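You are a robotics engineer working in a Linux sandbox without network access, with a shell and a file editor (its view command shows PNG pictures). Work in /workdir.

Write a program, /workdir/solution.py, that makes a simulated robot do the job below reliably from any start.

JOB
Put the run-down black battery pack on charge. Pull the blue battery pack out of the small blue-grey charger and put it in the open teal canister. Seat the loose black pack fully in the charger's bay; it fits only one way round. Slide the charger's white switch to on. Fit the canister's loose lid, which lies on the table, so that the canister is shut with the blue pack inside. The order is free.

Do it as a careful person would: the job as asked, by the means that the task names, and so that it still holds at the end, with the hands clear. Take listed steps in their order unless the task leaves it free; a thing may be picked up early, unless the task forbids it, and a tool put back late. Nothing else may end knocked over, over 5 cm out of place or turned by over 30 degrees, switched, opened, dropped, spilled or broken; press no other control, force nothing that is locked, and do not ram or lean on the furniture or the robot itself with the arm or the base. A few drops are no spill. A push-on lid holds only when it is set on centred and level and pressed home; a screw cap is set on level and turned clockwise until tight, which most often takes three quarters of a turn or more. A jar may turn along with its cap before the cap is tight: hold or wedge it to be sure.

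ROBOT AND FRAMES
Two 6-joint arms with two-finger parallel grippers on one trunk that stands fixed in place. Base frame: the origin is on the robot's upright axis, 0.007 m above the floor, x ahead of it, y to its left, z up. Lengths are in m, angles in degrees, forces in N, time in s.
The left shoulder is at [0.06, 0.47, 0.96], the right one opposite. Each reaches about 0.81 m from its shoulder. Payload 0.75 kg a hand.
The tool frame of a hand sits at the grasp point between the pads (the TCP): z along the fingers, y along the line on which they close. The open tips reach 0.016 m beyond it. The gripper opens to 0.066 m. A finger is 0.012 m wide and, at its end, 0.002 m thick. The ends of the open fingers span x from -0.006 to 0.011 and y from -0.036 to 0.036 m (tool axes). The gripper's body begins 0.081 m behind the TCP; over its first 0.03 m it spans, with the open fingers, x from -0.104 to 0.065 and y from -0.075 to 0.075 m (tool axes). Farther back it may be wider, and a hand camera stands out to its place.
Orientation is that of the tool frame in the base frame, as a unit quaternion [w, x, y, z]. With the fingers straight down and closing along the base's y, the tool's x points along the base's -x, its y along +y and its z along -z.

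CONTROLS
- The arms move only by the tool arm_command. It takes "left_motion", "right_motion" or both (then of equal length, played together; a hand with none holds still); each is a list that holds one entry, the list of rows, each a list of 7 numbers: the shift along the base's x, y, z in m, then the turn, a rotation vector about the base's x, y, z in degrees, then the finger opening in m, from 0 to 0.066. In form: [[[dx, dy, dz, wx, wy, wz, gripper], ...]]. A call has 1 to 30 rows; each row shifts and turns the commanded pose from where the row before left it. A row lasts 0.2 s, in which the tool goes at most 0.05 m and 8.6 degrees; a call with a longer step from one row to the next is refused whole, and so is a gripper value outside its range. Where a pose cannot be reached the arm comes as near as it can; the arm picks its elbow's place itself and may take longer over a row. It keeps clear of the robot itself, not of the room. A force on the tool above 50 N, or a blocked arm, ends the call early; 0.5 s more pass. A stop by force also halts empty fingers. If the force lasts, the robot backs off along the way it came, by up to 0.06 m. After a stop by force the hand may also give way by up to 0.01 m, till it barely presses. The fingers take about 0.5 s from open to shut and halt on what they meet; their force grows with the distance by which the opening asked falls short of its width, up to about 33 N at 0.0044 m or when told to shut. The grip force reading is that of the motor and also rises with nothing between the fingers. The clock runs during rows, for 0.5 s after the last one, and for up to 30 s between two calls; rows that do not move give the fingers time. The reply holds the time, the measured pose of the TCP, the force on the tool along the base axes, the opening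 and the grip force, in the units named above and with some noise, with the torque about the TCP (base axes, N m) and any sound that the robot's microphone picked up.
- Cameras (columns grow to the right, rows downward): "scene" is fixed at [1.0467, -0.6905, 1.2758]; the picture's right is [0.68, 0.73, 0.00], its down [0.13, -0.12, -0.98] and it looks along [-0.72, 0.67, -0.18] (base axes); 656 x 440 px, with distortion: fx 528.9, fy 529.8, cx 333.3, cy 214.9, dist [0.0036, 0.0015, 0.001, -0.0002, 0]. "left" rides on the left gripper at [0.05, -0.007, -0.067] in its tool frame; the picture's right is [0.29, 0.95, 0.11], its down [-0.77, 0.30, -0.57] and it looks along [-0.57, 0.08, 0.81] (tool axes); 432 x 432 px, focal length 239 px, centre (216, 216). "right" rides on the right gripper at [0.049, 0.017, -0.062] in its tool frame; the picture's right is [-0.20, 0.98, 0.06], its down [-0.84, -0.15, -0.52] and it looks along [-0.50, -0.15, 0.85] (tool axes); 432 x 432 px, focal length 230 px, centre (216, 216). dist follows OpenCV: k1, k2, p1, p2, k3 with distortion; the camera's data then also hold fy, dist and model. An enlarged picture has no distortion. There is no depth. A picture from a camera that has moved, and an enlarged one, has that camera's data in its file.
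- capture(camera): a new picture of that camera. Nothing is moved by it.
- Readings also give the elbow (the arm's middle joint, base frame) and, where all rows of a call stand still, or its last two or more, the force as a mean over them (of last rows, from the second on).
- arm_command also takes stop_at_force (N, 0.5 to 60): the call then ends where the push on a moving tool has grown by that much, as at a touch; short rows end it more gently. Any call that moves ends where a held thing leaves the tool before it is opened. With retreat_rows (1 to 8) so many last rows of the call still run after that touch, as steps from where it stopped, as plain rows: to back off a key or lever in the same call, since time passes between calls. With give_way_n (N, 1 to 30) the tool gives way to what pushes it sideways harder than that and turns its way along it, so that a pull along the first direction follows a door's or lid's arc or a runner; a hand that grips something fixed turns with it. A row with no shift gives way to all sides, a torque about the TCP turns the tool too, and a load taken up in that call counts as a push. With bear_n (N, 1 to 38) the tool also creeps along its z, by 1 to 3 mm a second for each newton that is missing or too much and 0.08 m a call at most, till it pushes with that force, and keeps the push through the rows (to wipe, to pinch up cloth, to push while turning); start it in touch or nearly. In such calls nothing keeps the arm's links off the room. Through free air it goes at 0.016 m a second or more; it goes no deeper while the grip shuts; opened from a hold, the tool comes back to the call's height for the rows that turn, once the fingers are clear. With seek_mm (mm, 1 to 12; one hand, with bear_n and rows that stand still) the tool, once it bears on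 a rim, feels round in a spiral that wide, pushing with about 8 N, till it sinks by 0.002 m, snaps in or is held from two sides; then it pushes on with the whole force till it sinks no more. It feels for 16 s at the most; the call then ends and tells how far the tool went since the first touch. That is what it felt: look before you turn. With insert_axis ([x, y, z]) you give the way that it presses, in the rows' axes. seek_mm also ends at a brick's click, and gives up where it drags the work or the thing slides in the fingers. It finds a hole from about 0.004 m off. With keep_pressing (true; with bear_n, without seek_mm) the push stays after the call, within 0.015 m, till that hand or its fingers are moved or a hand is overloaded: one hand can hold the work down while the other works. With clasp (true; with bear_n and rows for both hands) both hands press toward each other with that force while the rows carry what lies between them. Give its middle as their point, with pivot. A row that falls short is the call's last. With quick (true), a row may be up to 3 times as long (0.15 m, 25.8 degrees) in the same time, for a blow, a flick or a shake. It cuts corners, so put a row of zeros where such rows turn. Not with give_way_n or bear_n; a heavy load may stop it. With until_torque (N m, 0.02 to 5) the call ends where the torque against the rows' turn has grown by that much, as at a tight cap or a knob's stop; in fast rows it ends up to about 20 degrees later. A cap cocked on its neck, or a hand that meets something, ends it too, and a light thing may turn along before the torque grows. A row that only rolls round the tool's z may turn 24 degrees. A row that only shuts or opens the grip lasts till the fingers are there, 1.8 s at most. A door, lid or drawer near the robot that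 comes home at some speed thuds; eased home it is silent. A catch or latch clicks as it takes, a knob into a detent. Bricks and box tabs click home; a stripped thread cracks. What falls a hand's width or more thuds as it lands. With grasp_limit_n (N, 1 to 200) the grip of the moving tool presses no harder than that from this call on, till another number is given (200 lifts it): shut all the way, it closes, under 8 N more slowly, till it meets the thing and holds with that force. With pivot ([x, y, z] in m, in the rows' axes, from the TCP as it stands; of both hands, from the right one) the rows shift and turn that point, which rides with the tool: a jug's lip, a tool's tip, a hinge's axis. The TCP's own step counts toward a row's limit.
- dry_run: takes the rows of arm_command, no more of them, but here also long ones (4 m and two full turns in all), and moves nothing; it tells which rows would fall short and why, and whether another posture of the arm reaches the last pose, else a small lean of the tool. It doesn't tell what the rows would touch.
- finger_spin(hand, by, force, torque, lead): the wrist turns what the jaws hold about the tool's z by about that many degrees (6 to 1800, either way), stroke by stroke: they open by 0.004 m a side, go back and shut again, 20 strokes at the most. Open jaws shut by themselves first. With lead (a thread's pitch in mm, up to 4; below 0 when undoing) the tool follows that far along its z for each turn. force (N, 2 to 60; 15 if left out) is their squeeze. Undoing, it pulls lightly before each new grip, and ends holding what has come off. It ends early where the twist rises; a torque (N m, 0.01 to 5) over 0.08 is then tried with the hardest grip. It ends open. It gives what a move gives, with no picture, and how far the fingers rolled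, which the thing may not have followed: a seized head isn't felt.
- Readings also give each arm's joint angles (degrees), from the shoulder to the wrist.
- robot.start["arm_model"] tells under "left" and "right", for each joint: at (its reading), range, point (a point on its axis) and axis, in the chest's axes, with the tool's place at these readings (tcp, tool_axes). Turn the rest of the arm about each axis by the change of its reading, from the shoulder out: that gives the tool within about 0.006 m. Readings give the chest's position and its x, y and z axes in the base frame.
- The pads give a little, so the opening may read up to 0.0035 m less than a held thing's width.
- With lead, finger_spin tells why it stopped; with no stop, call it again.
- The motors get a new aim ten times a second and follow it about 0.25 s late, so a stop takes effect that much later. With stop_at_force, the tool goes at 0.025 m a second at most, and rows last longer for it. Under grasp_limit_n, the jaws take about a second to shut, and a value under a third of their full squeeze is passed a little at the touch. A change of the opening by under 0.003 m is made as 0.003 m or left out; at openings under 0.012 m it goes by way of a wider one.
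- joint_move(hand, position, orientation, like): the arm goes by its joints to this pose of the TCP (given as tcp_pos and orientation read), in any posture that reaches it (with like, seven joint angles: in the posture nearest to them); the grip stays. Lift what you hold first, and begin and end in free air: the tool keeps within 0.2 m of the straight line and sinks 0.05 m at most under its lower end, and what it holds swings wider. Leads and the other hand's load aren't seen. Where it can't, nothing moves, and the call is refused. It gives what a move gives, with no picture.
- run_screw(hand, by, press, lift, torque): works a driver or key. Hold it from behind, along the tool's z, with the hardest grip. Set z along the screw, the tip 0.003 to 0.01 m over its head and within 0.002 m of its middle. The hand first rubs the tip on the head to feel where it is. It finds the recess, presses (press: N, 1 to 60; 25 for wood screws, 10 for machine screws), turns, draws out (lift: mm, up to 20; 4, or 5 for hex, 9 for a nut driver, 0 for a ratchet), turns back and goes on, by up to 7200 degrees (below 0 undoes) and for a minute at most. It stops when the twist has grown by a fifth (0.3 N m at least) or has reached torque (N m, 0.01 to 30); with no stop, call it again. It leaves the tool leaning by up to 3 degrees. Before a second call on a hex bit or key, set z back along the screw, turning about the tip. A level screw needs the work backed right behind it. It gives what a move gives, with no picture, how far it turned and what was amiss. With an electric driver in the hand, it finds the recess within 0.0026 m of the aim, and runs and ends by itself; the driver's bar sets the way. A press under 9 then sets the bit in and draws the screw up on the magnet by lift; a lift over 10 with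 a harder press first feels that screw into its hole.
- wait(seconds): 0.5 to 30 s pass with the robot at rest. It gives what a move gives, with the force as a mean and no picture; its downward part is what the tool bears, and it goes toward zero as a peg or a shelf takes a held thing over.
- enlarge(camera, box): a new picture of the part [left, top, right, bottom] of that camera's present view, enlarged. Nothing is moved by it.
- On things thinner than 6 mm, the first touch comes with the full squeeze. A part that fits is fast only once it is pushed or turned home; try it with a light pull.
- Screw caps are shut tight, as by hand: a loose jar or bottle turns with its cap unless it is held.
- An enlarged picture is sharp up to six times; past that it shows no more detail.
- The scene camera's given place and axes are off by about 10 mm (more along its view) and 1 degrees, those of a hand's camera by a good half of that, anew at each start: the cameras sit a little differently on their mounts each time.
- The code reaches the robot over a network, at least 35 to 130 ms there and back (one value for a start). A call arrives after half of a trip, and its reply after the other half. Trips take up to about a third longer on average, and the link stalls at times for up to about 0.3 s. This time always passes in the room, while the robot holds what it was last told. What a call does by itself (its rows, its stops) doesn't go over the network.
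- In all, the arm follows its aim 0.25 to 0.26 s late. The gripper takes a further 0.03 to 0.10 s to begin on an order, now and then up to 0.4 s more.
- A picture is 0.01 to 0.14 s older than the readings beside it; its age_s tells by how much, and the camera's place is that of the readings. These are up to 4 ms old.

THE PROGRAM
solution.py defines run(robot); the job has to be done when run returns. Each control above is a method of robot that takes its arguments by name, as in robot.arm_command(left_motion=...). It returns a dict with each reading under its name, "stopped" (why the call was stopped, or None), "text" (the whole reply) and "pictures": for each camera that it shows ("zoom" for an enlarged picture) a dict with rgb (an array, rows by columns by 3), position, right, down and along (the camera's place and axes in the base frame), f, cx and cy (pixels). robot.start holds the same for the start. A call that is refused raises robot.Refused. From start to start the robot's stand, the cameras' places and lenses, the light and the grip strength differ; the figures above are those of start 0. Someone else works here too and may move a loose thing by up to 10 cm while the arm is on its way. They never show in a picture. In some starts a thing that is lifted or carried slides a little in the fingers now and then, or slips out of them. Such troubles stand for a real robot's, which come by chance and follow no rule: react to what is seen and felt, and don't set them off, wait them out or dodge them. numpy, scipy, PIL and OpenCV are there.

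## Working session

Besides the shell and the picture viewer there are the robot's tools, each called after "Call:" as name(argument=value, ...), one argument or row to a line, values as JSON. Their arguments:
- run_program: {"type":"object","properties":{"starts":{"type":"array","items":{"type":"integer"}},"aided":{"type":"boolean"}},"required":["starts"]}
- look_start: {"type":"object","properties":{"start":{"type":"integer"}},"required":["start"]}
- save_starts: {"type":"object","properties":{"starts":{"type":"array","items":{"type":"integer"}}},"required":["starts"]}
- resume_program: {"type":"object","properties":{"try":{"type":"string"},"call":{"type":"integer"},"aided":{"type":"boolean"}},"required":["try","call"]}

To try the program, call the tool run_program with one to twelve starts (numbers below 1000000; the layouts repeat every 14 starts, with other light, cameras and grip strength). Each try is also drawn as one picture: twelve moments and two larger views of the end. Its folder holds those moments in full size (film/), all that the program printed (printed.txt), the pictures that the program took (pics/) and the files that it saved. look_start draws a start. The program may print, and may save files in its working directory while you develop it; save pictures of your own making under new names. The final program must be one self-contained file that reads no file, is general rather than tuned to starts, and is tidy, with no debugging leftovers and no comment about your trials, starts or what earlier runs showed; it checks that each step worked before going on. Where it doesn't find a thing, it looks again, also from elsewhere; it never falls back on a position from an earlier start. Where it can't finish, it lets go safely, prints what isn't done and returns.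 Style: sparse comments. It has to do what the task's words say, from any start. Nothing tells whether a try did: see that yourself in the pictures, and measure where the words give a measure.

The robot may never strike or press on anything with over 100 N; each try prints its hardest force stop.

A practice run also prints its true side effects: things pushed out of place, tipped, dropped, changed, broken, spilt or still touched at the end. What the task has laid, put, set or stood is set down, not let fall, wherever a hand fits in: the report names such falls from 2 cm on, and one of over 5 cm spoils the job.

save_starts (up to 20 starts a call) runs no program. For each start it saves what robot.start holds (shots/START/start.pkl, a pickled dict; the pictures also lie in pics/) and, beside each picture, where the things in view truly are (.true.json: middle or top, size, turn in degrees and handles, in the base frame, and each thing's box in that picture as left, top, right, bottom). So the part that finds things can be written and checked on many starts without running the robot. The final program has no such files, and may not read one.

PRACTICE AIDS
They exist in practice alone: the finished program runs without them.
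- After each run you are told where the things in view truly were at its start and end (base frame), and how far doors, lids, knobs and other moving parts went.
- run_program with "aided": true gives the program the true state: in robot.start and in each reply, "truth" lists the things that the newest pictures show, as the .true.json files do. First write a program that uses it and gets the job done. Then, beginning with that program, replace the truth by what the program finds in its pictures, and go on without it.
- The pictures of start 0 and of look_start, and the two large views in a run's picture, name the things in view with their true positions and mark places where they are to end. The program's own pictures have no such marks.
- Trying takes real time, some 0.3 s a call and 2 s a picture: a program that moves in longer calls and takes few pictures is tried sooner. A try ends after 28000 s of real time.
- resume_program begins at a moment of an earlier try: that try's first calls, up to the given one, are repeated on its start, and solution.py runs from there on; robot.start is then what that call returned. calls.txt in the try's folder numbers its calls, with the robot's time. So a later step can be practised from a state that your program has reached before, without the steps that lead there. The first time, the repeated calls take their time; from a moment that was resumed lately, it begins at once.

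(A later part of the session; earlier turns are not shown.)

```bash
cd /workdir && cat src/30_hand.py
```

```text
# ---------------------------------------------------------------- the arms

HAND_BODY = np.vstack([Box(low, high, 0).skin() for low, high in [
    ((-0.02, -0.075, -0.105), (0.02, 0.075, -0.081)), ((-0.035, -0.035, -0.23), (0.03, 0.035, -0.081)),
    ((-0.104, -0.025, -0.135), (-0.04, 0.025, -0.09)), ((0.04, -0.025, -0.085), (0.066, 0.025, -0.056))]])


class Fingers:
    """The fingers' edges and volume in the tool frame."""

    # start (x, y from the pad, distance from the tip), direction, length
    LINES = [((0.0065, 0, 0), (0.208, 0.08, 1), 0.04), ((-0.0036, 0, 0), (-0.321, 0.08, 1), 0.05),
             ((0.0065, 0.0017, 0), (0.208, 0.415, 1), 0.033), ((-0.0036, 0, 0), (1, 0, 0), 0.01),
             ((0.0007, 0.0015, 0.0184), (0.214, 0.08, 1), 0.025), ((0.0007, 0.0015, 0.0184), (-0.33, 0.08, 1), 0.03)]
    # distance from the tip, x from and to, y from and to
    SECTIONS = [(0, -0.0036, 0.0065, 0, 0.002), (0.045, -0.018, 0.016, 0.0036, 0.02), (0.065, -0.025, 0.029, 0.005, 0.026)]

    def __init__(self, opening):
        self.tip = np.array([0, opening / 2, -TIP])

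    def edges(self, eye):
        rows = []
        for side, (start, way, length) in itertools.product((-1, 1), self.LINES):
            a, d = (self.tip + start) * [1, side, -1], np.multiply(way, [1, side, -1])
            rows.append(edge_rows(line(a + 0.001 * d, a + (length - 0.001) * d, 20 if length > 0.02 else 8), unit(d), 1.0))
        return np.vstack(rows)

    def pieces(self):
        for side, pair in itertools.product((-1, 1), zip(self.SECTIONS, self.SECTIONS[1:])):
            yield (self.tip + [(x, y, s[0]) for s in pair for x in s[1:3] for y in s[3:]]) * [1, side, -1]


def locate_fingers(views, opening):
    """Where the fingers truly are in the tool frame as it is read; the views are given in that frame."""
    fingers = Fingers(opening)
    e = fingers.edges(None)[::3]
    field = cv2.GaussianBlur(sum(edge_field(view.tone) for view in views), (0, 0), 2)
    axis = np.arange(-0.012, 0.0121, 0.001)
    shifts = np.array(list(itertools.product(axis, axis, 1.5 * axis))) @ views[0].pose.R.T
    d = views[0].project(e[:, :3] + 1e-4 * e[:, 3:6]) - views[0].project(e[:, :3])
    phase = 2 * np.arctan2(-d[:, 0], d[:, 1])
    seen = sample(field, views[0].project(shifts[:, None] + e[:, :3]))
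    score = seen[..., 0] @ np.cos(phase) + seen[..., 1] @ np.sin(phase)
    fits = []
    for _ in range(4):
        shift = shifts[score.argmax()]
        fits.append(fit(views, fingers, Pose(shift), [0.005] * 3 + [0.5] * 3))
        score[np.linalg.norm(shifts - shift, axis=1) < 0.003] = -1
    return max(fits, key=lambda f: f.score)


def hand_points(opening):
    """Points all over the hand, in the tool frame."""
    fingers = [piece[:4] + s * (piece[4:] - piece[:4]) for piece in Fingers(opening).pieces() for s in np.linspace(0, 1, 7)]
    return np.vstack([HAND_BODY, *fingers])


def by_tips(point, R):
    """The tool pose that puts the middle between the fingertips at a point."""
    return Pose(point - R @ [0.0014, 0, TIP], R)


def attitude(azimuth, lean, bank=0):
    """Fingers pointing down and out toward `azimuth`, the camera on their upper side."""
    return about(Z, azimuth) @ about(X, bank) @ about(Y, -lean) @ np.diag([1.0, -1, -1])


class Arm:
    """An arm whose joints sag, stick and read a little off; it learns all three as it works."""

    FRICTION = np.radians([0.14, 1.2, 0.4, 0.1, 0.08, 0.08])  # lead of the command that a joint needs to move
    JITTER = np.radians([0.09, 0.14, 0.25, 0.22, 0.2, 0.25])
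    STIFFNESS = np.array([100, 265, 227, 25, 37, 10])  # N m / rad
    LEAST_BEND = np.radians(22)

    def __init__(self, robot, side):
        self.robot, self.side = robot, side
        model = robot.start["arm_model"][side]
        chest = Pose(robot.start["chest position"], np.transpose(robot.start["chest axes"]))
        self.joints = [i for i, (low, high) in enumerate(model["range"]) if high > low]
        self.zero = np.radians(model["at"])[self.joints]
        self.limits = np.radians(model["range"])[self.joints] + np.radians([4, -4])
        self.limits[2, 0] = self.LEAST_BEND
        self.points = chest(model["point"])[self.joints]
        self.axes = unit(np.array(model["axis"])[self.joints]) @ chest.R.T
        self.skews = np.array([np.cross(np.eye(3), axis) for axis in self.axes])
        self.tool = chest @ Pose(model["tcp"], Rotation.from_matrix(np.transpose(model["tool_axes"])).as_matrix())
        self.shoulder, self.outward = self.points[1], np.sign(self.points[1, 1])
        self.offsets = np.zeros(9)  # of the six joint readings, then of the camera's turn on its mount
        self.sag, self.friction, self.way = np.zeros(6), self.FRICTION.copy(), np.zeros(6)
        self.doubt = np.array([np.diag([np.radians(1.5), 0.25 * f]) ** 2 for f in self.FRICTION])
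        self.asked, self.pressing = OPEN, 0
        self.mount, self.mount_score = Pose(), 0
        self.heard = []
        self.take(robot.start)
        self.home = self.aim = self.q
        self.finger_views = [self.in_tool_frame(robot.start["pictures"][side])]
        self.on_tool = self.finger_views[0].pose

    def take(self, reply):
        w, x, y, z = reply[f"{self.side}_orientation"]
        self.read = Pose(reply[f"{self.side}_tcp_pos"], Rotation.from_quat([x, y, z, w]).as_matrix())
        self.q = self.solve(self.read, np.radians(reply[f"{self.side}_joint angles"])[self.joints], true=False)
        self.force = np.array(reply[f"{self.side}_contact_force"])
        self.opening = reply[f"{self.side}_opening"]
        self.heard += [text for text in reply["text"].split("\n") if text.startswith("heard")]

    def has_heard(self, sound):
        return any(sound in text for text in self.heard)

    def chain(self, q, true=True):
        """The tool's pose, true or as read, its Jacobian and the joints' places."""
        R, t, axes, points = np.eye(3), np.zeros(3), [], []
        for axis, point, K, a in zip(self.axes, self.points, self.skews, q - self.zero + true * self.offsets[:6]):
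            axes.append(R @ axis)
            points.append(R @ point + t)
            R = R @ (np.eye(3) + np.sin(a) * K + (1 - np.cos(a)) * K @ K)
            t = points[-1] - R @ point
        tool, axes, points = Pose(t, R) @ self.tool, np.array(axes), np.array(points)
        return tool, np.hstack([np.cross(axes, tool.p - points), axes]).T, points

    @property
    def pose(self):
        return self.chain(self.q)[0]

    def solve(self, target, q, true=True):
        q = q.copy()
        for _ in range(30):
            tool, J, _ = self.chain(q, true)
            error = np.r_[target.p - tool.p, rotvec(target.R @ tool.R.T)]
            if np.abs(error).max() < 1e-5:
                break
            step = np.linalg.solve(J.T @ J + 1e-5 * np.eye(6), J.T @ error)
            q += step * min(1, 0.4 / np.abs(step).max())
            q[2] = max(q[2], 0.1)
        return q

    def posture(self, target):
        """Joint angles for a pose, with the elbow up and the wrist bent down, or None."""
        wrist = target.p - target.R[:, 2] * np.linalg.norm(self.tool.p - self.points[4])
        if np.linalg.norm(wrist - self.shoulder) > np.linalg.norm(np.diff(self.points[[1, 2, 4]], axis=0), axis=1).sum():
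            return None
        bearing = heading(wrist - self.shoulder) - heading(self.points[4] - self.shoulder)
        seed = np.r_[self.zero[0] + np.radians(bearing) * self.axes[0, 2], np.radians([20, 70, 0, 70, 0])]
        tool, J, _ = self.chain(seed)
        rest = target.R @ (swing(tool.R[:, 2], target.R[:, 2]) @ tool.R).T
        seed[5] = rotvec(rest) @ target.R[:, 2] * np.sign(J[3:, 5] @ tool.R[:, 2])
        q = self.solve(target, seed)
        q[5] = np.radians(wrap(np.degrees(q[5])))
        allowed = np.all((q > self.limits[:, 0]) & (q < self.limits[:, 1]))
        return q if allowed and np.linalg.norm(self.chain(q)[0].p - target.p) < 0.001 else None

    def reaches(self, target):
        return self.posture(target) is not None

    def raised(self, q, height):
        """The posture with the hand swung up from the shoulder by about that much."""
        J = self.chain(q)[1]
        swung = np.array([0, -1, 0, 0, J[3:, 1] @ J[3:, 4], 0])
        return q + swung * height / max(J[2] @ swung, 0.3)

    def straight(self, target, step, q=None):
        q = self.q if q is None else q
        start = self.chain(q)[0]
        shift, spin = target.p - start.p, rotvec(target.R @ start.R.T)
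        n = int(max(np.linalg.norm(shift) / step, np.linalg.norm(spin) / min(0.1, step * 12))) + 1
        path = []
        for s in np.arange(1, n + 1) / n:
            q = self.solve(Pose(start.p + s * shift, turn(s * spin) @ start.R), q)
            path.append(q)
        return path

    def sweep(self, a, b):
        """A path on which all joints turn together, easing in and out."""
        n = int(np.max(np.abs(b - a) / np.radians([2.2, 2.2, 4, 6, 6, 6]))) + 2
        return [a + (b - a) * s * s * (3 - 2 * s) for s in np.arange(1, n + 1) / n]

    def command(self, aims, openings, rest=1):
        """Takes the commanded pose through joint aims; False if the arm stopped short."""
        aims = np.array([self.aim, *aims])
        aims[1:, 2] = np.maximum(aims[1:, 2], np.radians(16))
        poses, rows = [self.chain(q, true=False)[0] for q in aims], []
        for a, b, opening in zip(poses, poses[1:], openings):
            shift, spin = b.p - a.p, np.degrees(rotvec(b.R @ a.R.T))
            n = int(max(np.linalg.norm(shift) / 0.048, np.linalg.norm(spin) / 8.3)) + 1
            rows += [np.r_[shift / n, spin / n, opening].tolist()] * n
        self.asked = float(openings[-1])
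        rows += [[0.0] * 6 + [self.asked]] * rest
        for i in range(0, len(rows), 30):
            reply = self.robot.arm_command(**{f"{self.side}_motion": [rows[i:i + 30]]})
            self.take(reply)
            if reply["stopped"] or "out of reach" in reply["text"]:
                self.aim, self.pressing = self.q, 0
                self.doubt[:, 0, 0] += np.radians(1) ** 2
                return False
        self.aim = aims[-1]
        return True

    def follow(self, path, opening=None, press=None):
        """Runs a joint path, leading each joint by its sag and friction.

        With `press` the hand is taken to be in touch, and bears down with that many newtons by the path's end.
        """
        start, turned, aims = self.q, self.q, []
        for q, force in zip(path, np.linspace(self.pressing, press or 0, len(path) + 1)[1:]):
            moving = np.abs(q - turned) > 0.4 * self.JITTER
            self.way, turned = np.where(moving, np.sign(q - turned), self.way), np.where(moving, q, turned)
            give = -force * self.chain(q)[1][2] / self.STIFFNESS
            aims.append(q + self.sag + self.way * self.friction + give)
        self.pressing = press or 0
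        done = self.command(aims, np.linspace(self.asked, self.asked if opening is None else opening, len(path) + 1)[1:])
        self.doubt[:, 0, 0] += (np.radians(0.03) + 0.015 * np.linalg.norm(self.q - start)) ** 2
        if not done:
            raise Trouble("the arm was stopped")
        if press is None:
            self.learn(np.flatnonzero(turned != start))

    def learn(self, joints):
        for j in joints:
            h, P = np.array([1, self.way[j]]), self.doubt[j]
            spread = h @ P @ h + self.JITTER[j] ** 2
            gain, most = P @ h / spread, 3 * np.sqrt(spread)
            change = gain * np.clip(self.aim[j] - self.q[j] - h @ [self.sag[j], self.friction[j]], -most, most)
            self.sag[j] += change[0]
            self.friction[j] = np.clip(self.friction[j] + change[1], 0, 2.5 * self.FRICTION[j])
            P -= np.outer(gain, h @ P)
            P[1, 1] += (0.025 * self.FRICTION[j]) ** 2

    def move(self, target, step=0.008, **how):
        self.follow(self.straight(target, step), **how)

    def settle(self, target, within=0.0015, tries=4):
        for attempt in range(tries):
            self.move(target)
            miss = np.linalg.norm((self.pose.p - target.p) * [1, 1, 0.6])
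            if miss < within and np.linalg.norm(rotvec(target.R @ self.pose.R.T)) < 15 * within:
                break
            if attempt and miss > 0.008:
                raise Trouble("something is in the hand's way")

    def touch_down(self, height):
        """Lowers the hand straight onto something that it meets with the tool at about that height."""
        self.move(self.pose.shifted((height - 0.003 - self.pose.p[2]) * Z), 0.003, press=0)

    def bear(self, force):
        self.follow([self.q] * (int(abs(force - self.pressing) / 5) + 1), press=force)

    def lift(self, height):
        if self.pressing:
            self.bear(0)
        target = self.pose.shifted(height * Z)
        path = self.straight(target, 0.004) if self.reaches(target) else self.sweep(self.q, self.raised(self.q, height))
        self.follow(path)

    def grip(self, opening):
        self.command([self.aim], [opening])

    def in_tool_frame(self, picture):
        view = View(picture)
        view.pose = self.read.inv() @ view.pose
        return view

    def look(self):
        view = self.in_tool_frame(self.robot.capture(camera=self.side)["pictures"][self.side])
        if self.opening > OPEN - 0.001 and (len(self.finger_views) < 4 or self.mount_score < 0.6):
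            self.finger_views.append(copy.copy(view))
            fingers = locate_fingers(self.finger_views[-4:], self.opening)
            self.mount, self.mount_score = fingers.inv(), fingers.score
        self.on_tool = view.pose = self.mount @ view.pose
        view.hidden = np.max([view.outline(piece, 4) for piece in Fingers(self.opening).pieces()], 0)
        view.pose = self.camera
        return view

    @property
    def camera(self):
        return self.pose @ Pose(R=turn(self.offsets[6:])) @ self.on_tool

    def sensitivity(self, point):
        """How the seen pose of a thing at `point` changes with the offsets."""
        tool, J, points = self.chain(self.q)
        axes, points = np.vstack([J[3:].T, tool.R.T]), np.vstack([points, [tool.p] * 3])
        return np.hstack([np.cross(axes, point - points), axes]).T
```

```bash
cd /workdir && cat src/40_things.py src/50_bench.py
```

```text
# ---------------------------------------------------------------- the things

PACK_SIZE = np.array([0.024, 0.046, 0.03])
BAY = np.array([0.02, 0, 0.0337])  # foot of a seated pack in the charger's frame, whose x points to its rear
DECK, COLLAR = 0.0297, 0.0377
SWITCH_OFF, SWITCH_TRAVEL = np.array([-0.028, -0.012, 0.037]), 0.014
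CAN_RADIUS, CAN_HEIGHT, CAN_FLOOR = 0.053, 0.135, 0.004
LID_RADIUS, SKIRT, KNOB, LID_HEIGHT = 0.0555, 0.015, 0.039, 0.044


def pack_box(foot=(0, 0, 0), size=PACK_SIZE, **weights):
    return Box(foot - size * [0.5, 0.5, 0], foot + size * [0.5, 0.5, 1], 0.002, **weights)


def switch_box(slid=0.0, **weights):
    middle, half = SWITCH_OFF - slid * Y, np.array([0.008, 0.007, 0.007])
    return Box(middle - half, middle + half, 0.002, **weights)


def charger_model(*more):
    return Model(Box([-0.05, -0.05, 0], [0.05, 0.05, DECK], 0.0035),
                 Box([0.0045, -0.0267, DECK - 0.001], [0.0355, 0.0267, COLLAR], 0.001, weight=0.5), *more)


PACK = Model(pack_box())
CANISTER = Model(Tube([(CAN_RADIUS - 0.0005, 0), (CAN_RADIUS - 0.0005, CAN_HEIGHT)]))
LID = Model(Round([(LID_RADIUS, 0.0005), (LID_RADIUS, SKIRT - 0.002), (0.053, 0.0165), (0.03, 0.024)]),
            Round([(0.008, 0.034), (0.0107, 0.037), (0.0107, 0.041), (0.008, LID_HEIGHT)], count=24))


class Table:
    """Where things stand, estimated in one Kalman filter with the table's height and the arms' offsets."""

    def __init__(self, arms, names):
        self.slots = {arm: np.arange(9) + 9 * i + 1 for i, arm in enumerate(arms)}
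        self.slots.update({name: np.arange(4) + 4 * i + 19 for i, name in enumerate(names)})  # x, y, yaw, size error
        offsets = np.radians([0.5, 1, 1, 2.2, 2, 2, 0.4, 0.4, 0.4])
        self.doubt = np.diag(np.r_[1, offsets, offsets, np.tile([0, 0, 0, 0.012], len(names))] ** 2)
        self.state = np.zeros(len(self.doubt))
        for i, arm in enumerate(arms):
            arm.offsets = self.state[9 * i + 1:9 * i + 10]
        self.known = set()

    @property
    def height(self):
        return self.state[0]

    def __getitem__(self, name):
        x, y, yaw, _ = self.state[self.slots[name]]
        return Pose([x, y, self.height], turn(yaw * Z))

    def put(self, name, pose):
        self.state[self.slots[name][:3]] = *pose.p[:2], np.radians(pose.yaw)
        self.known.add(name)
        self.loosen(name)

    def loosen(self, name):
        slots = self.slots[name][:3]
        self.doubt[slots, slots] += np.array([0.1, 0.1, 1]) ** 2

    def see(self, arm, name, pose, period):
        """Takes in a sighting of a thing that looks the same every `period` degrees; False if it cannot be right."""
        own, mine, eye = self.slots[name], self.slots[arm], arm.camera.p
        H = np.zeros((6, len(self.state)))
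        H[:, mine] = arm.sensitivity(pose.p)
        H[[0, 1, 5, 2], [*own[:3], 0]] = -1
        H[:3, own[3]] = eye - pose.p
        tilt = 0.3 if period == 360 else 2.5
        noise = 0.5 * pose.spread + np.diag(np.r_[[0.0004] * 3, np.radians([tilt, tilt, 0.3 if period else 1000])] ** 2)
        state, doubt = self.state.copy(), self.doubt.copy()
        for moved in ((False, True) if name in self.known else (True,)):
            if moved:
                state[own[:3]] = *pose.p[:2], np.radians(pose.yaw)
                doubt[own[:3], own[:3]] += np.array([0.1, 0.1, 1]) ** 2
            x, y, yaw, size = state[own]
            error = np.r_[eye + (np.array([x, y, state[0]]) - eye) * (1 + size) - pose.p,
                          rotvec(swing(pose.R[:, 2], Z))[:2], np.radians(wrap(np.degrees(yaw) - pose.yaw, period or 1))]
            weight = np.linalg.inv(H @ doubt @ H.T + noise)
            self.surprise = error @ weight @ error
            if self.surprise < (40 if moved else 20):
                gain = doubt @ H.T @ weight
                self.state[:], self.doubt = state + gain @ error, doubt - gain @ H @ doubt
                self.known.add(name)
                return True
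        return False

    def drift(self, arm):
        mine = self.slots[arm]
        self.doubt[mine, mine] += np.radians([0.03, 0.04, 0.06, 0.1, 0.1, 0.1, 0.02, 0.02, 0.02]) ** 2


# ---------------------------------------------------------------- seeing things and getting about

class Bench:
    """Keeps track of the things and moves the working arm among them."""

    # height of the edges to search by, and the turn after which a thing looks the same
    KINDS = {"canister": (CAN_HEIGHT, 0), "charger": (DECK, 360), "lid": (0.008, 0), "blue": (0.03, 180), "black": (0.03, 180)}
    SLACK = [0.01, 0.01, 0.01, 2.5, 2.5, 5]

    def __init__(self, robot):
        self.robot = robot
        self.arms = [Arm(robot, side) for side in ("right", "left")]
        self.arm = min(self.arms, key=lambda arm: round(abs(arm.pose.p[1]), 2))
        self.table = Table(self.arms, self.KINDS)
        self.models = {"canister": CANISTER, "charger": charger_model(pack_box(BAY), switch_box()),
                       "lid": LID, "blue": PACK, "black": PACK}
        self.held = self.grasp = self.view = None

    def merit(self, name, pose):
        """How well a fitted pose is borne out by the newest picture."""
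        view = self.view
        if pose.count < 0.55 * self.models[name].edges(pose.inv()(view.pose.p))[:, 6].sum():
            return 0
        if name in ("blue", "black"):
            box = self.models[name].parts[0]
            grid = np.dstack([*np.meshgrid(*[np.linspace(-0.65, 0.65, 9)] * 2), np.ones((9, 9))])
            top = sample(view.tone, view.project(pose(box.mid + box.half * grid))).mean(2)
            return pose.score - 0.03 * max(np.median(np.abs(np.diff(top, 2, 0))) - 4, 0)
        return pose.score

    def best_fit(self, name, guesses, slack):
        model = self.models[name]
        fits = sorted((fit(self.view, model, guess, slack) for guess in guesses), key=lambda f: -self.merit(name, f))
        fits = [polish(self.view, model, Pose(f.p, about(Z, f.yaw)), slack, f) for f in fits[:2] if self.merit(name, f) > 0.3]
        return max((f for f in fits if self.merit(name, f) > 0.7), key=lambda f: self.merit(name, f), default=None)

    def hunt(self, name, heights):
        """Searches the whole of the newest picture for a thing standing at one of these heights."""
        view, (level, period), guesses = self.view, self.KINDS[name], []
        yaws = {0: [0], 180: np.arange(-90, 90, 10), 360: np.arange(-45, 45, 6)}[period]
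        for height in heights:
            centre = view.at_height(view.c * [1, 0.8], height)
            radius = 0.85 * np.linalg.norm(centre - view.pose.p)
            guesses += search(view, self.models[name], centre, level, radius, yaws, keep=6 if period == 180 else 2)
        if period == 360:
            guesses = [guess @ Pose(R=about(Z, yaw)) for guess in guesses for yaw in (0, 90, 180, 270)]
        return self.best_fit(name, guesses, self.SLACK if self.table.known else [0.02, 0.02, 0.02, 4, 4, 6])

    def regard_load(self):
        """Measures how the held thing sits in the fingers."""
        view, model = copy.copy(self.view), self.models[self.held]
        view.pose = self.arm.pose.inv() @ view.pose
        slack = [0.005, 0.001, 0.005, 2, 8, 2]
        best = polish(view, model, self.grasp, slack, enough=0.8)
        if best.score < 0.7:
            starts = [self.grasp.shifted([dx, 0, dz]) for dx in np.arange(-3, 4) * 0.003 for dz in (-0.005, 0, 0.005)]
            first = max([best] + [fit(view, model, self.grasp, slack, start) for start in starts], key=lambda f: f.score)
            best = polish(view, model, self.grasp, slack, first)
        if best.score > 0.55:
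            self.grasp = best

    def look(self, *wanted):
        """Takes a picture, refreshes all known things in it and searches it for the wanted ones. Gives those seen."""
        arm, table, seen = self.arm, self.table, set()
        view = self.view = arm.look()
        table.drift(arm)
        if self.held:
            self.regard_load()
            view.hidden |= view.outline((arm.pose @ self.grasp)(self.models[self.held].corners()), 6)
        for searching in (False, True):
            for name in (wanted if searching else [n for n in self.KINDS if n in table.known]):
                if name in seen:
                    continue
                if not searching:
                    pose = self.best_fit(name, [table[name]], self.SLACK)
                elif table.known:
                    pose = self.hunt(name, [table.height])
                else:
                    pose = self.hunt(name, view.pose.p[2] - np.geomspace(0.24, 0.48, 9))
                if pose and table.see(arm, name, pose, self.KINDS[name][1]):
                    seen.add(name)
                    view.hidden |= view.outline(pose(self.models[name].corners()), 1)
                    view.pose = arm.camera
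        return seen

    def look_at(self, point, distance, *wanted, aside=12):
        """Looks down at a point from about that far away, or from as near to there as the arm gets."""
        arm, options = self.arm, []
        bearing = heading(point - arm.shoulder)
        for back, lean, more in itertools.product(np.arange(0, 0.3, 0.03), range(30, 61, 6), (0, 12)):
            R = attitude(bearing + (aside + more) * arm.outward, lean)
            eye = point - R @ [-0.25, 0, 0.97] * distance - back * about(Z, bearing) @ X
            options.append(Pose(eye - R @ arm.on_tool.p, R))
        spot = next((pose for pose in options if self.room(pose) > 0.03 and arm.reaches(pose)), None)
        if spot is None:
            return set()
        self.travel(spot)
        return self.look(*wanted)

    def find(self, name, near=None):
        """Looks for a thing from here, then from above its last place, then all round that."""
        centre = self.table[name].p if near is None else near
        if name in self.look(name):
            return
        for dx, dy, aside in ((0, 0, 12), (0, -0.12, 12), (0, 0.12, 12), (-0.1, 0, 40), (0.12, 0, 40), (0, -0.25, 25), (0, 0.25, 25)):
            if name in self.look_at(centre + [dx, dy, 0], 0.34, name, aside=aside):
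                return
        raise Trouble(f"cannot find the {name}")

    def survey(self):
        """Finds the charger from the height at which the hands start, then the other things round it."""
        others = [name for name in self.KINDS if name not in ("charger", "blue")]
        for (x, y), arm in itertools.product(((0.42, 0.2), (0.45, 0.45), (0.38, 0.03)), sorted(self.arms, key=lambda a: a is not self.arm)):
            point = np.array([x, y * arm.outward, arm.chain(arm.home)[0].p[2]])
            azimuth = heading(point - arm.shoulder) + 25 * arm.outward
            spot = next(filter(arm.reaches, (Pose(point, attitude(azimuth, lean)) for lean in range(38, 70, 6))), None)
            if spot:
                self.use(arm)
                self.travel(spot)
                if self.look("charger"):
                    break
        else:
            raise Trouble("cannot find the charger")
        self.look(*others)
        for name in others:
            if name not in self.table.known:
                self.find(name, near=self.table["charger"].p - 0.1 * X)

    def use(self, arm):
        if arm is not self.arm:
            self.park()
            self.arm = arm

    def park(self):
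        arm = self.arm
        place = [arm.shoulder[0] + 0.26, arm.shoulder[1], arm.chain(arm.home)[0].p[2] + 0.03]
        self.travel(Pose(place, attitude(25 * arm.outward, 25)))

    def room(self, pose, opening=None, skip=(), load=None):
        """The least distance from the hand and its load to the table and the things on it."""
        points = hand_points(self.arm.opening if opening is None else opening)
        if load is None and self.held and self.held not in skip:
            load = self.grasp(self.models[self.held].skin())
        points = pose(points if load is None else np.vstack([points, load]))
        gaps = [self.models[name].gap(self.table[name].inv()(points)) for name in self.table.known if name not in skip]
        return min([2 * (points[:, 2].min() - self.table.height), *gaps])

    def choose(self, options, opening=None, skip=(), rise=0.012):
        """Of poses listed best first, the first in reach with ample room, or else the one with most; None if none."""
        most, choice = 0.0, None
        for pose in options:
            room = self.room(pose, opening, skip)
            if room > most + 0.002 and self.arm.reaches(pose.shifted(rise * Z)) and self.arm.reaches(pose):
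                most, choice = room, pose
                if room > 0.014:
                    break
        return choice

    def above(self, pose, height):
        q = self.arm.posture(pose)
        if q is None:
            raise Trouble("a place is out of reach")
        straight_up = pose.shifted(height * Z)
        return straight_up if self.arm.reaches(straight_up) else self.arm.chain(self.arm.raised(q, height))[0]

    def approach(self, name, plan, height=0.045):
        """Hovers over the pose that `plan` gives for a thing, following the thing if it has been moved."""
        for attempt in range(6):
            target = plan()
            if target is None:
                raise Trouble(f"no room for the hand at the {name}")
            hover = self.above(target, height)
            if attempt and np.linalg.norm(hover.p - self.arm.pose.p) < 0.012 and abs(wrap(hover.yaw - self.arm.pose.yaw)) < 8:
                return target
            self.travel(hover)
            self.find(name)
        raise Trouble(f"the {name} keeps moving")

    def travel(self, target):
        """Goes to a pose by the lowest way that keeps clear of everything."""
        arm = self.arm
        goal = arm.posture(target)
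        if goal is None:
            raise Trouble("a place is out of reach")
        ends, best = [(pose.p, self.room(pose)) for pose in (arm.pose, target)], (-np.inf, None)
        for first, last in sorted(itertools.product((0, 0.04, 0.09, 0.15, 0.22), repeat=2), key=sum):
            stops = [arm.q, arm.raised(arm.q, first), arm.raised(goal, last), goal]
            path = [q for a, b in zip(stops, stops[1:]) if np.any(a != b) for q in arm.sweep(a, b)]
            poses = [arm.chain(q)[0] for q in path]
            spare = min(self.room(pose) - min([0.03] + [room - 0.003 + 0.2 * np.linalg.norm(pose.p - p) for p, room in ends])
                        for pose in poses)
            best = max(best, (spare, path), key=lambda option: option[0])
            if spare > 0:
                break
        if best[0] < -0.02:
            raise Trouble("the way is not clear")
        arm.follow(best[1])
```

```bash
cd /workdir && cat src/60_job.py dev.py sh.py lg.py
```

```text
# ---------------------------------------------------------------- the job

class Job(Bench):
    def nearest_arm(self, name):
        return min(self.arms, key=lambda arm: np.linalg.norm(arm.shoulder - self.table[name].p))

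    def bearing(self, name):
        return heading(self.table[name].p - self.arm.shoulder)

    def hold(self, name, pose):
        self.held, self.grasp = name, self.arm.pose.inv() @ pose
        self.table.known.discard(name)

    def pick(self, name, plan, width, opening=OPEN):
        arm = self.arm
        target = self.approach(name, plan)
        arm.move(target.shifted(0.012 * Z), opening=opening)
        arm.settle(target)
        arm.grip(0)
        if not -0.006 < arm.opening - width < 0.003:
            raise Trouble(f"the fingers missed the {name}")
        self.hold(name, self.table[name])
        arm.lift(0.015)
        self.look()

    def let_go(self, opening=OPEN, height=0.04):
        self.arm.grip(opening)
        self.held = None
        self.arm.lift(height)
        if opening < OPEN:
            self.arm.grip(OPEN)

    def set_down(self, target):
        arm = self.arm
        self.travel(self.above(target, 0.03))
        arm.settle(target.shifted(0.006 * Z), 0.003)
        arm.touch_down(target.p[2] - 0.002)
        self.table.put(self.held, arm.pose @ self.grasp)
        self.let_go()

    def over_collar(self, lean):
        """Fingers astride the pack in the bay, their lower edges on the rim of the bay behind it."""
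        charger = self.table["charger"]
        toe = [BAY[0] + 0.024, 0, max(DECK, COLLAR - 0.0085 / np.tan(np.radians(lean + 17.8)))]
        R = charger.R @ attitude(0, lean)
        return Pose(charger(toe) - R @ [-0.0036, 0, TIP], R)

    def pull_blue(self):
        """The fingers hold the light charger down while they draw the pack, so that it does not come along."""
        self.use(self.nearest_arm("charger"))
        arm = self.arm

        def lean():
            return next((a + 8 for a in range(27, 47) if arm.reaches(self.over_collar(a))), 54)

        target = self.approach("charger", lambda: self.over_collar(lean()))
        arm.move(target.shifted(0.012 * Z), opening=0.06)
        arm.settle(target.shifted(0.004 * Z), 0.001)
        arm.grip(0.049)
        arm.touch_down(target.p[2])
        arm.bear(25)
        arm.heard.clear()
        arm.grip(0)
        self.hold("blue", self.table["charger"] @ Pose(BAY))
        for force in (15, 12, 10, 8):
            pose = arm.pose
            arm.move(pose.turned(about(pose.R[:, 1], -2), pose([0, 0, TIP])), press=force)
            if arm.has_heard("pop"):
                break
        else:
            raise Trouble("the blue pack does not come out")
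        self.models["charger"] = charger_model(switch_box())
        arm.lift(0.02)
        self.look("charger")

    def across(self, pack):
        """Grasps across the pack near one end, which leave the hand narrow enough for the canister."""
        for lean, way in itertools.product((8, 16, 24), (1, -1)):
            yield pack @ by_tips(np.array([0, 0.011 * way, PACK_SIZE[2] - 0.009]), attitude(90 * way, lean))

    def turn_blue(self):
        charger, bearing = self.table["charger"], self.bearing("charger")
        most, choice = 0, None
        for x, y, aside in itertools.product((-0.12, -0.15, -0.1, -0.18), (-0.02, 0, -0.04, 0.02, -0.06), (20, 35, 50, -20)):
            target = Pose(charger([x, y, 0]), about(Z, bearing + aside * self.arm.outward)) @ self.grasp.inv()
            again = self.choose(self.across(target @ self.grasp), OPEN, skip=["blue"])
            if again and self.arm.reaches(target):
                room = min(self.room(target.shifted(0.01 * Z), OPEN), self.room(again, OPEN, skip=["blue"]))
                if room > most + 0.002:
                    most, choice = room, target
                if room > 0.018:
                    break
        if choice is None:
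            raise Trouble("no room to put the blue pack down")
        self.set_down(choice)

    def way_in(self, azimuth):
        """Poses that lead the held pack down into the canister, as deep as the hand goes."""
        arm, canister, way = self.arm, self.table["canister"], []
        points = np.vstack([hand_points(0.027), self.grasp(PACK.skin())])
        top = CAN_HEIGHT + 0.02 + points[:, 2].max()
        lean = 44
        for height in np.arange(top, 0.04, -0.004):
            def pose(lean, out):
                return Pose(canister.p + about(Z, azimuth) @ [out, 0, height], attitude(azimuth, lean))

            def centred(lean):
                axis = (CAN_HEIGHT - height) * np.tan(np.radians(lean))
                options = [pose(lean, axis + more) for more in sorted(np.arange(-0.016, 0.017, 0.002), key=abs)]
                return max(options, key=lambda p: min(CANISTER.gap(canister.inv()(p(points))), 0.02))

            while lean > 14 and arm.reaches(centred(lean - 2)):
                lean -= 2
            best = centred(lean)
            if not arm.reaches(best) or CANISTER.gap(canister.inv()(best(points))) < 0.0015:
                break
            way.append(best)
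        return way

    def stow_blue(self):
        arm = self.arm
        self.turn_blue()
        self.pick("blue", lambda: self.choose(self.across(self.table["blue"]), OPEN, skip=["blue"]), PACK_SIZE[0], 0.045)
        side = np.sign(wrap(heading(arm.pose.R[:, 0]) - heading(arm.pose.p - arm.shoulder)))
        self.approach("canister", lambda: next(iter(self.way_in(self.bearing("canister") + 15 * side)), None), 0.015)
        way = self.way_in(self.bearing("canister") + 15 * side)
        arm.settle(way[0], 0.003)
        arm.follow([arm.posture(pose) for pose in way[1:-5:2]])
        arm.settle(way[-6], 0.001)
        arm.follow([arm.posture(pose) for pose in way[-5:]], press=0)
        arm.grip(0.028)
        self.held = None
        arm.follow([arm.posture(pose) for pose in way[:-6:-1] + way[-6::-2]], press=0)
        arm.grip(OPEN)
        self.look("canister")

    def by_ends(self, pack, lean):
        return pack @ by_tips(np.array([0.005, 0, 0.013]), attitude(0, lean))

    def seat_black(self):
        self.use(self.nearest_arm("charger"))
        arm, table = self.arm, self.table
        lean = next((a for a in range(30, 50, 2) if arm.reaches(self.by_ends(table["charger"] @ Pose(BAY + 0.03 * Z), a))), 50)

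        def grasps():
            turns = sorted((0, 180), key=lambda a: abs(wrap(table["black"].yaw + a - table["charger"].yaw)))
            return [self.by_ends(table["black"] @ Pose(R=about(Z, a)), lean) for a in turns]

        def seated():
            return table["charger"] @ Pose(BAY) @ self.grasp.inv()

        self.pick("black", lambda: self.choose(grasps(), OPEN, skip=["black"]), PACK_SIZE[1])
        self.approach("charger", seated, 0.03)
        arm.settle(seated().shifted(0.009 * Z))
        self.look("charger")
        arm.settle(seated().shifted(0.0065 * Z), 0.0008, 6)
        arm.heard.clear()
        arm.touch_down(seated().p[2])
        for force in (6, 14, 22, 30):
            arm.bear(force)
            if arm.has_heard("click"):
                break
        arm.bear(0)
        self.let_go()
        self.models["charger"] = charger_model(pack_box(BAY), switch_box())
        self.look("charger")

    def switch_on(self):
        """One finger goes behind the switch and one against the charger's side, so that the charger stays put."""
        arm, table = self.arm, self.table

        def squeezes():
            for skew, lean in itertools.product((0, 6, 12, 18), range(30, 47, 4)):
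                R = attitude(-skew * arm.outward, lean, 20)
                yield table["charger"] @ by_tips(np.array([SWITCH_OFF[0] + 0.001 - 0.0004 * skew * arm.outward, -0.0275, DECK]), R)

        target = self.approach("charger", lambda: self.choose(squeezes(), OPEN, skip=["charger"]))
        arm.move(target.shifted(0.02 * Z), opening=0.058)
        arm.settle(target)
        self.look()
        arm.move(target.shifted(table["charger"].R @ [0, -SWITCH_TRAVEL / 2, 0]), 0.002, opening=0.029, press=0)
        arm.grip(0.027)
        self.let_go(0.045)
        self.models["charger"] = charger_model(pack_box(BAY), switch_box(SWITCH_TRAVEL))
        self.look("charger")

    def knob_grasps(self):
        knob, bearing = self.table["lid"](KNOB * Z), self.bearing("lid")
        for lean, aside, side in itertools.product(range(30, 61, 3), (12, 8, 18, 25, 33, 42), (1, -1)):
            R = attitude(bearing + aside * side * self.arm.outward, lean)
            yield by_tips(knob + 0.008 * R[:, 2], R)

    def shut_canister(self):
        self.use(self.nearest_arm("lid"))
        arm, table = self.arm, self.table
        self.pick("lid", lambda: self.choose(self.knob_grasps(), OPEN, skip=["lid"]), 0.0215, 0.04)

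        def shut():
            side = np.sign(wrap(heading(arm.pose.R[:, 0]) - heading(arm.pose.p - arm.shoulder)))
            pose = Pose(table["canister"]((CAN_HEIGHT - 0.012) * Z)) @ self.grasp.inv()
            spin = about(Z, self.bearing("canister") + 15 * side - heading(pose.R[:, 0]))
            return pose.turned(spin, table["canister"].p)

        self.travel(self.above(shut(), 0.04))
        self.look()
        arm.settle(shut().shifted(0.017 * Z), 0.0008, 6)
        arm.heard.clear()
        arm.touch_down(shut().p[2])
        for force in (6, 14, 22, 30):
            arm.bear(force)
        arm.bear(0)
        self.let_go()
        self.look()


def run(robot):
    job = Job(robot)
    job.survey()
    for step in (job.pull_blue, job.stow_blue, job.seat_black, job.switch_on, job.shut_canister):
        step()


# ---- development hooks
import pickle as _pk, time as _time
np.set_printoptions(precision=4, suppress=True, linewidth=200)
_LOG = []; _ST = {'truth': {}, 't': 0}
def dbg(*a): print(f"[{_ST['t']:.0f}|{_ST.get('n',0)}]", *a)
def true(name): return _ST['truth'].get(name)
def tshow(*names):
    for n in names:
        t = true(n)
        if t: dbg('  TRUE', n, t['centre'], t.get('yaw'), t.get('tilt'), t.get('now', ''))
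class _R:
    def __init__(s, r): s.r = r; s.start = r.start; s.Refused = r.Refused; s.note(r.start)
    def note(s, x):
        for t in x.get('truth') or []: _ST['truth'][t['name']] = t
        _ST['t'] = x.get('t', _ST['t'])
    def __getattr__(s, k):
        def f(**kw):
            x = getattr(s.r, k)(**kw); _ST['n'] = _ST.get('n', 0) + 1; s.note(x)
            if k not in ('capture', 'enlarge'):
                extra = [l for l in x['text'].split('\n') if not l.startswith(('left_', 'right_', 'chest', 't:')) and 'joints allow' not in l]
                if extra or x['stopped']: dbg('  !!', x['stopped'], extra)
            else: _ST['pic'] = list(x['pictures'].values())[0]
            return x
        return f
_look = Arm.look
def _look2(s):
    v = _look(s); v.id = len(_LOG)
    _LOG.append(dict(pic=_ST['pic'], side=s.side, q=s.q, read=(s.read.p, s.read.R), tool=(s.pose.p, s.pose.R), cam=(v.pose.p, v.pose.R), opening=s.opening, truth=list(_ST['truth'].values()), t=_ST['t'], n=_ST['n'], fits=[]))
    return v
Arm.look = _look2
_NM = {'charger': 'battery charger', 'canister': 'canister', 'lid': 'lid', 'blue': 'blue battery pack', 'black': 'black battery pack', 'switch': 'charger switch'}
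def mm(v): return (np.asarray(v) * 1e3).round(1)
_see = Table.see
def _see2(s, arm, name, pose, period):
    _LOG[-1]['fits'].append((name, (arm.camera.inv() @ pose).p, (arm.camera.inv() @ pose).R, pose.score))
    ok = _see(s, arm, name, pose, period); t = true(_NM[name])
    _ST['line'] += f" {name[:5]} {pose.score:.2f}/{s.surprise:.0f}" + ('' if ok else ' REJECTED') + (str(mm(s[name].p - [*t['centre'][:2], t['foot_top_z'][0]]).round().astype(int)) if t and ok else '')
    return ok
Table.see = _see2
_blook = Bench.look
def _blook2(s, *w):
    _ST['line'] = ''; r = _blook(s, *w); dbg(f'  look#{len(_LOG) - 1}', ','.join(w), ':', _ST['line']); return r
Bench.look = _blook2
_reg = Bench.regard_load
def _reg2(s):
    g = s.grasp; _reg(s); h = s.grasp; P = s.arm.pose @ h; c = s.arm.camera.inv() @ P
    _LOG[-1]['fits'].append((s.held, c.p, c.R, getattr(h, 'score', 0)))
    _ST['line'] += ' HELD ' + ('lost' if h is g else f"{h.score:.2f} d{mm(h.p - g.p)} r{np.degrees(rotvec(h.R @ g.R.T)).round(1)} tilt {P.tilt:.0f}/{(true(_NM[s.held]) or {}).get('tilt')}")
Bench.regard_load = _reg2
def rel(a, b):
    a, b = true(_NM[a]), true(_NM[b])
    if not a or not b: return ''
    return f"{mm(about(Z, -b['yaw'] - 90) @ np.subtract(a['centre'], b['centre'])).round().astype(int)} yaw {wrap(a['yaw'] - b['yaw']):.0f} tilt {a.get('tilt')}/{b.get('tilt')} @{mm(b['centre']).astype(int)}"
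_PAIR = dict(pull_blue=('blue', 'charger'), stow_blue=('blue', 'canister'), seat_black=('black', 'charger'), switch_on=('switch', 'charger'), shut_canister=('lid', 'canister'))
def _trace(cls, name):
    f = getattr(cls, name)
    def g(s, *a, **k):
        try: return f(s, *a, **k)
        finally:
            x = mm(s.pose.p - a[0].p) if isinstance(a[0], Pose) else mm(s.pose.p[2] - a[0]) if name == 'touch_down' else round(a[0], 4)
            dbg(' ', name, x, f"o{s.opening * 1e3:.1f} z{s.pose.p[2] * 1e3:.1f} L{angle(s.pose.R[:, 2], -Z):.0f} F{s.force[2]:.0f}", rel(*_ST['pair']) if 'pair' in _ST else '')
    setattr(cls, name, g)
for _n in ('settle', 'touch_down', 'bear', 'lift', 'grip'): _trace(Arm, _n)
def _step(name):
    f = getattr(Job, name)
    def g(s, *a):
        _ST['pair'] = _PAIR[name]; dbg('STEP', name)
        try: return f(s, *a)
        except Trouble as e: dbg('TROUBLE', e); raise
    g.__name__ = name; setattr(Job, name, g)
if 'Job' in globals():
    for _n in _PAIR: _step(_n)
_run = run
def run(robot):
    t0 = _time.process_time()
    try: _run(_R(robot))
    finally:
        _pk.dump(_LOG, open('log.pkl', 'wb')); dbg('cpu', round(_time.process_time() - t0, 1), 'pics', len(_LOG)); print(' ' * 2500 + '.')
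# sh.py run idx,idx.. [k] [ncols] : pictures with the fits drawn
from lg import *
MOD={'charger':charger_model(switch_box()),'canister':CANISTER,'lid':LID,'blue':PACK,'black':PACK}
ims=[];k=float(sys.argv[1]);nc=int(sys.argv[2])
for arg in sys.argv[3:]:
    pat,idx=arg.split(':')
    for n,L in logs(pat):
        for i in (range(len(L)) if idx=='' else map(int,idx.split(','))):
            e=L[i];v=view_of(e)
            ims.append(draw(v,[(MOD[f[0]],v.pose@Pose(f[1],f[2])) for f in e['fits']],2,text=f"{n} #{i} t{e['t']:.0f}"))
mont(ims,'pics/a.png',nc,k/2)
from tools import *
def logs(pat):
    for f in sorted(glob.glob(f'/workdir/runs/{pat}/log.pkl')):
        yield f.split('/')[-2],pickle.load(open(f,'rb'))
def view_of(e):
    v=View(e['pic']);v.pose=Pose(*e['cam']);tool=Pose(*e['tool']);v.on_tool=tool.inv()@v.pose
    v.hidden=np.max([v.outline(tool(piece),4) for piece in Fingers(e['opening']).pieces()],0)
    return v
if __name__=='__main__':
    ims=[]
    for pat in sys.argv[4:]:
      for n,L in logs(pat):
        ims+=[draw(View(e['pic']),[],1,text=f"{n[4:]} #{i} c{e['n']}") for i,e in enumerate(L)]
    mont(ims,sys.argv[1],int(sys.argv[2]),float(sys.argv[3]))
```

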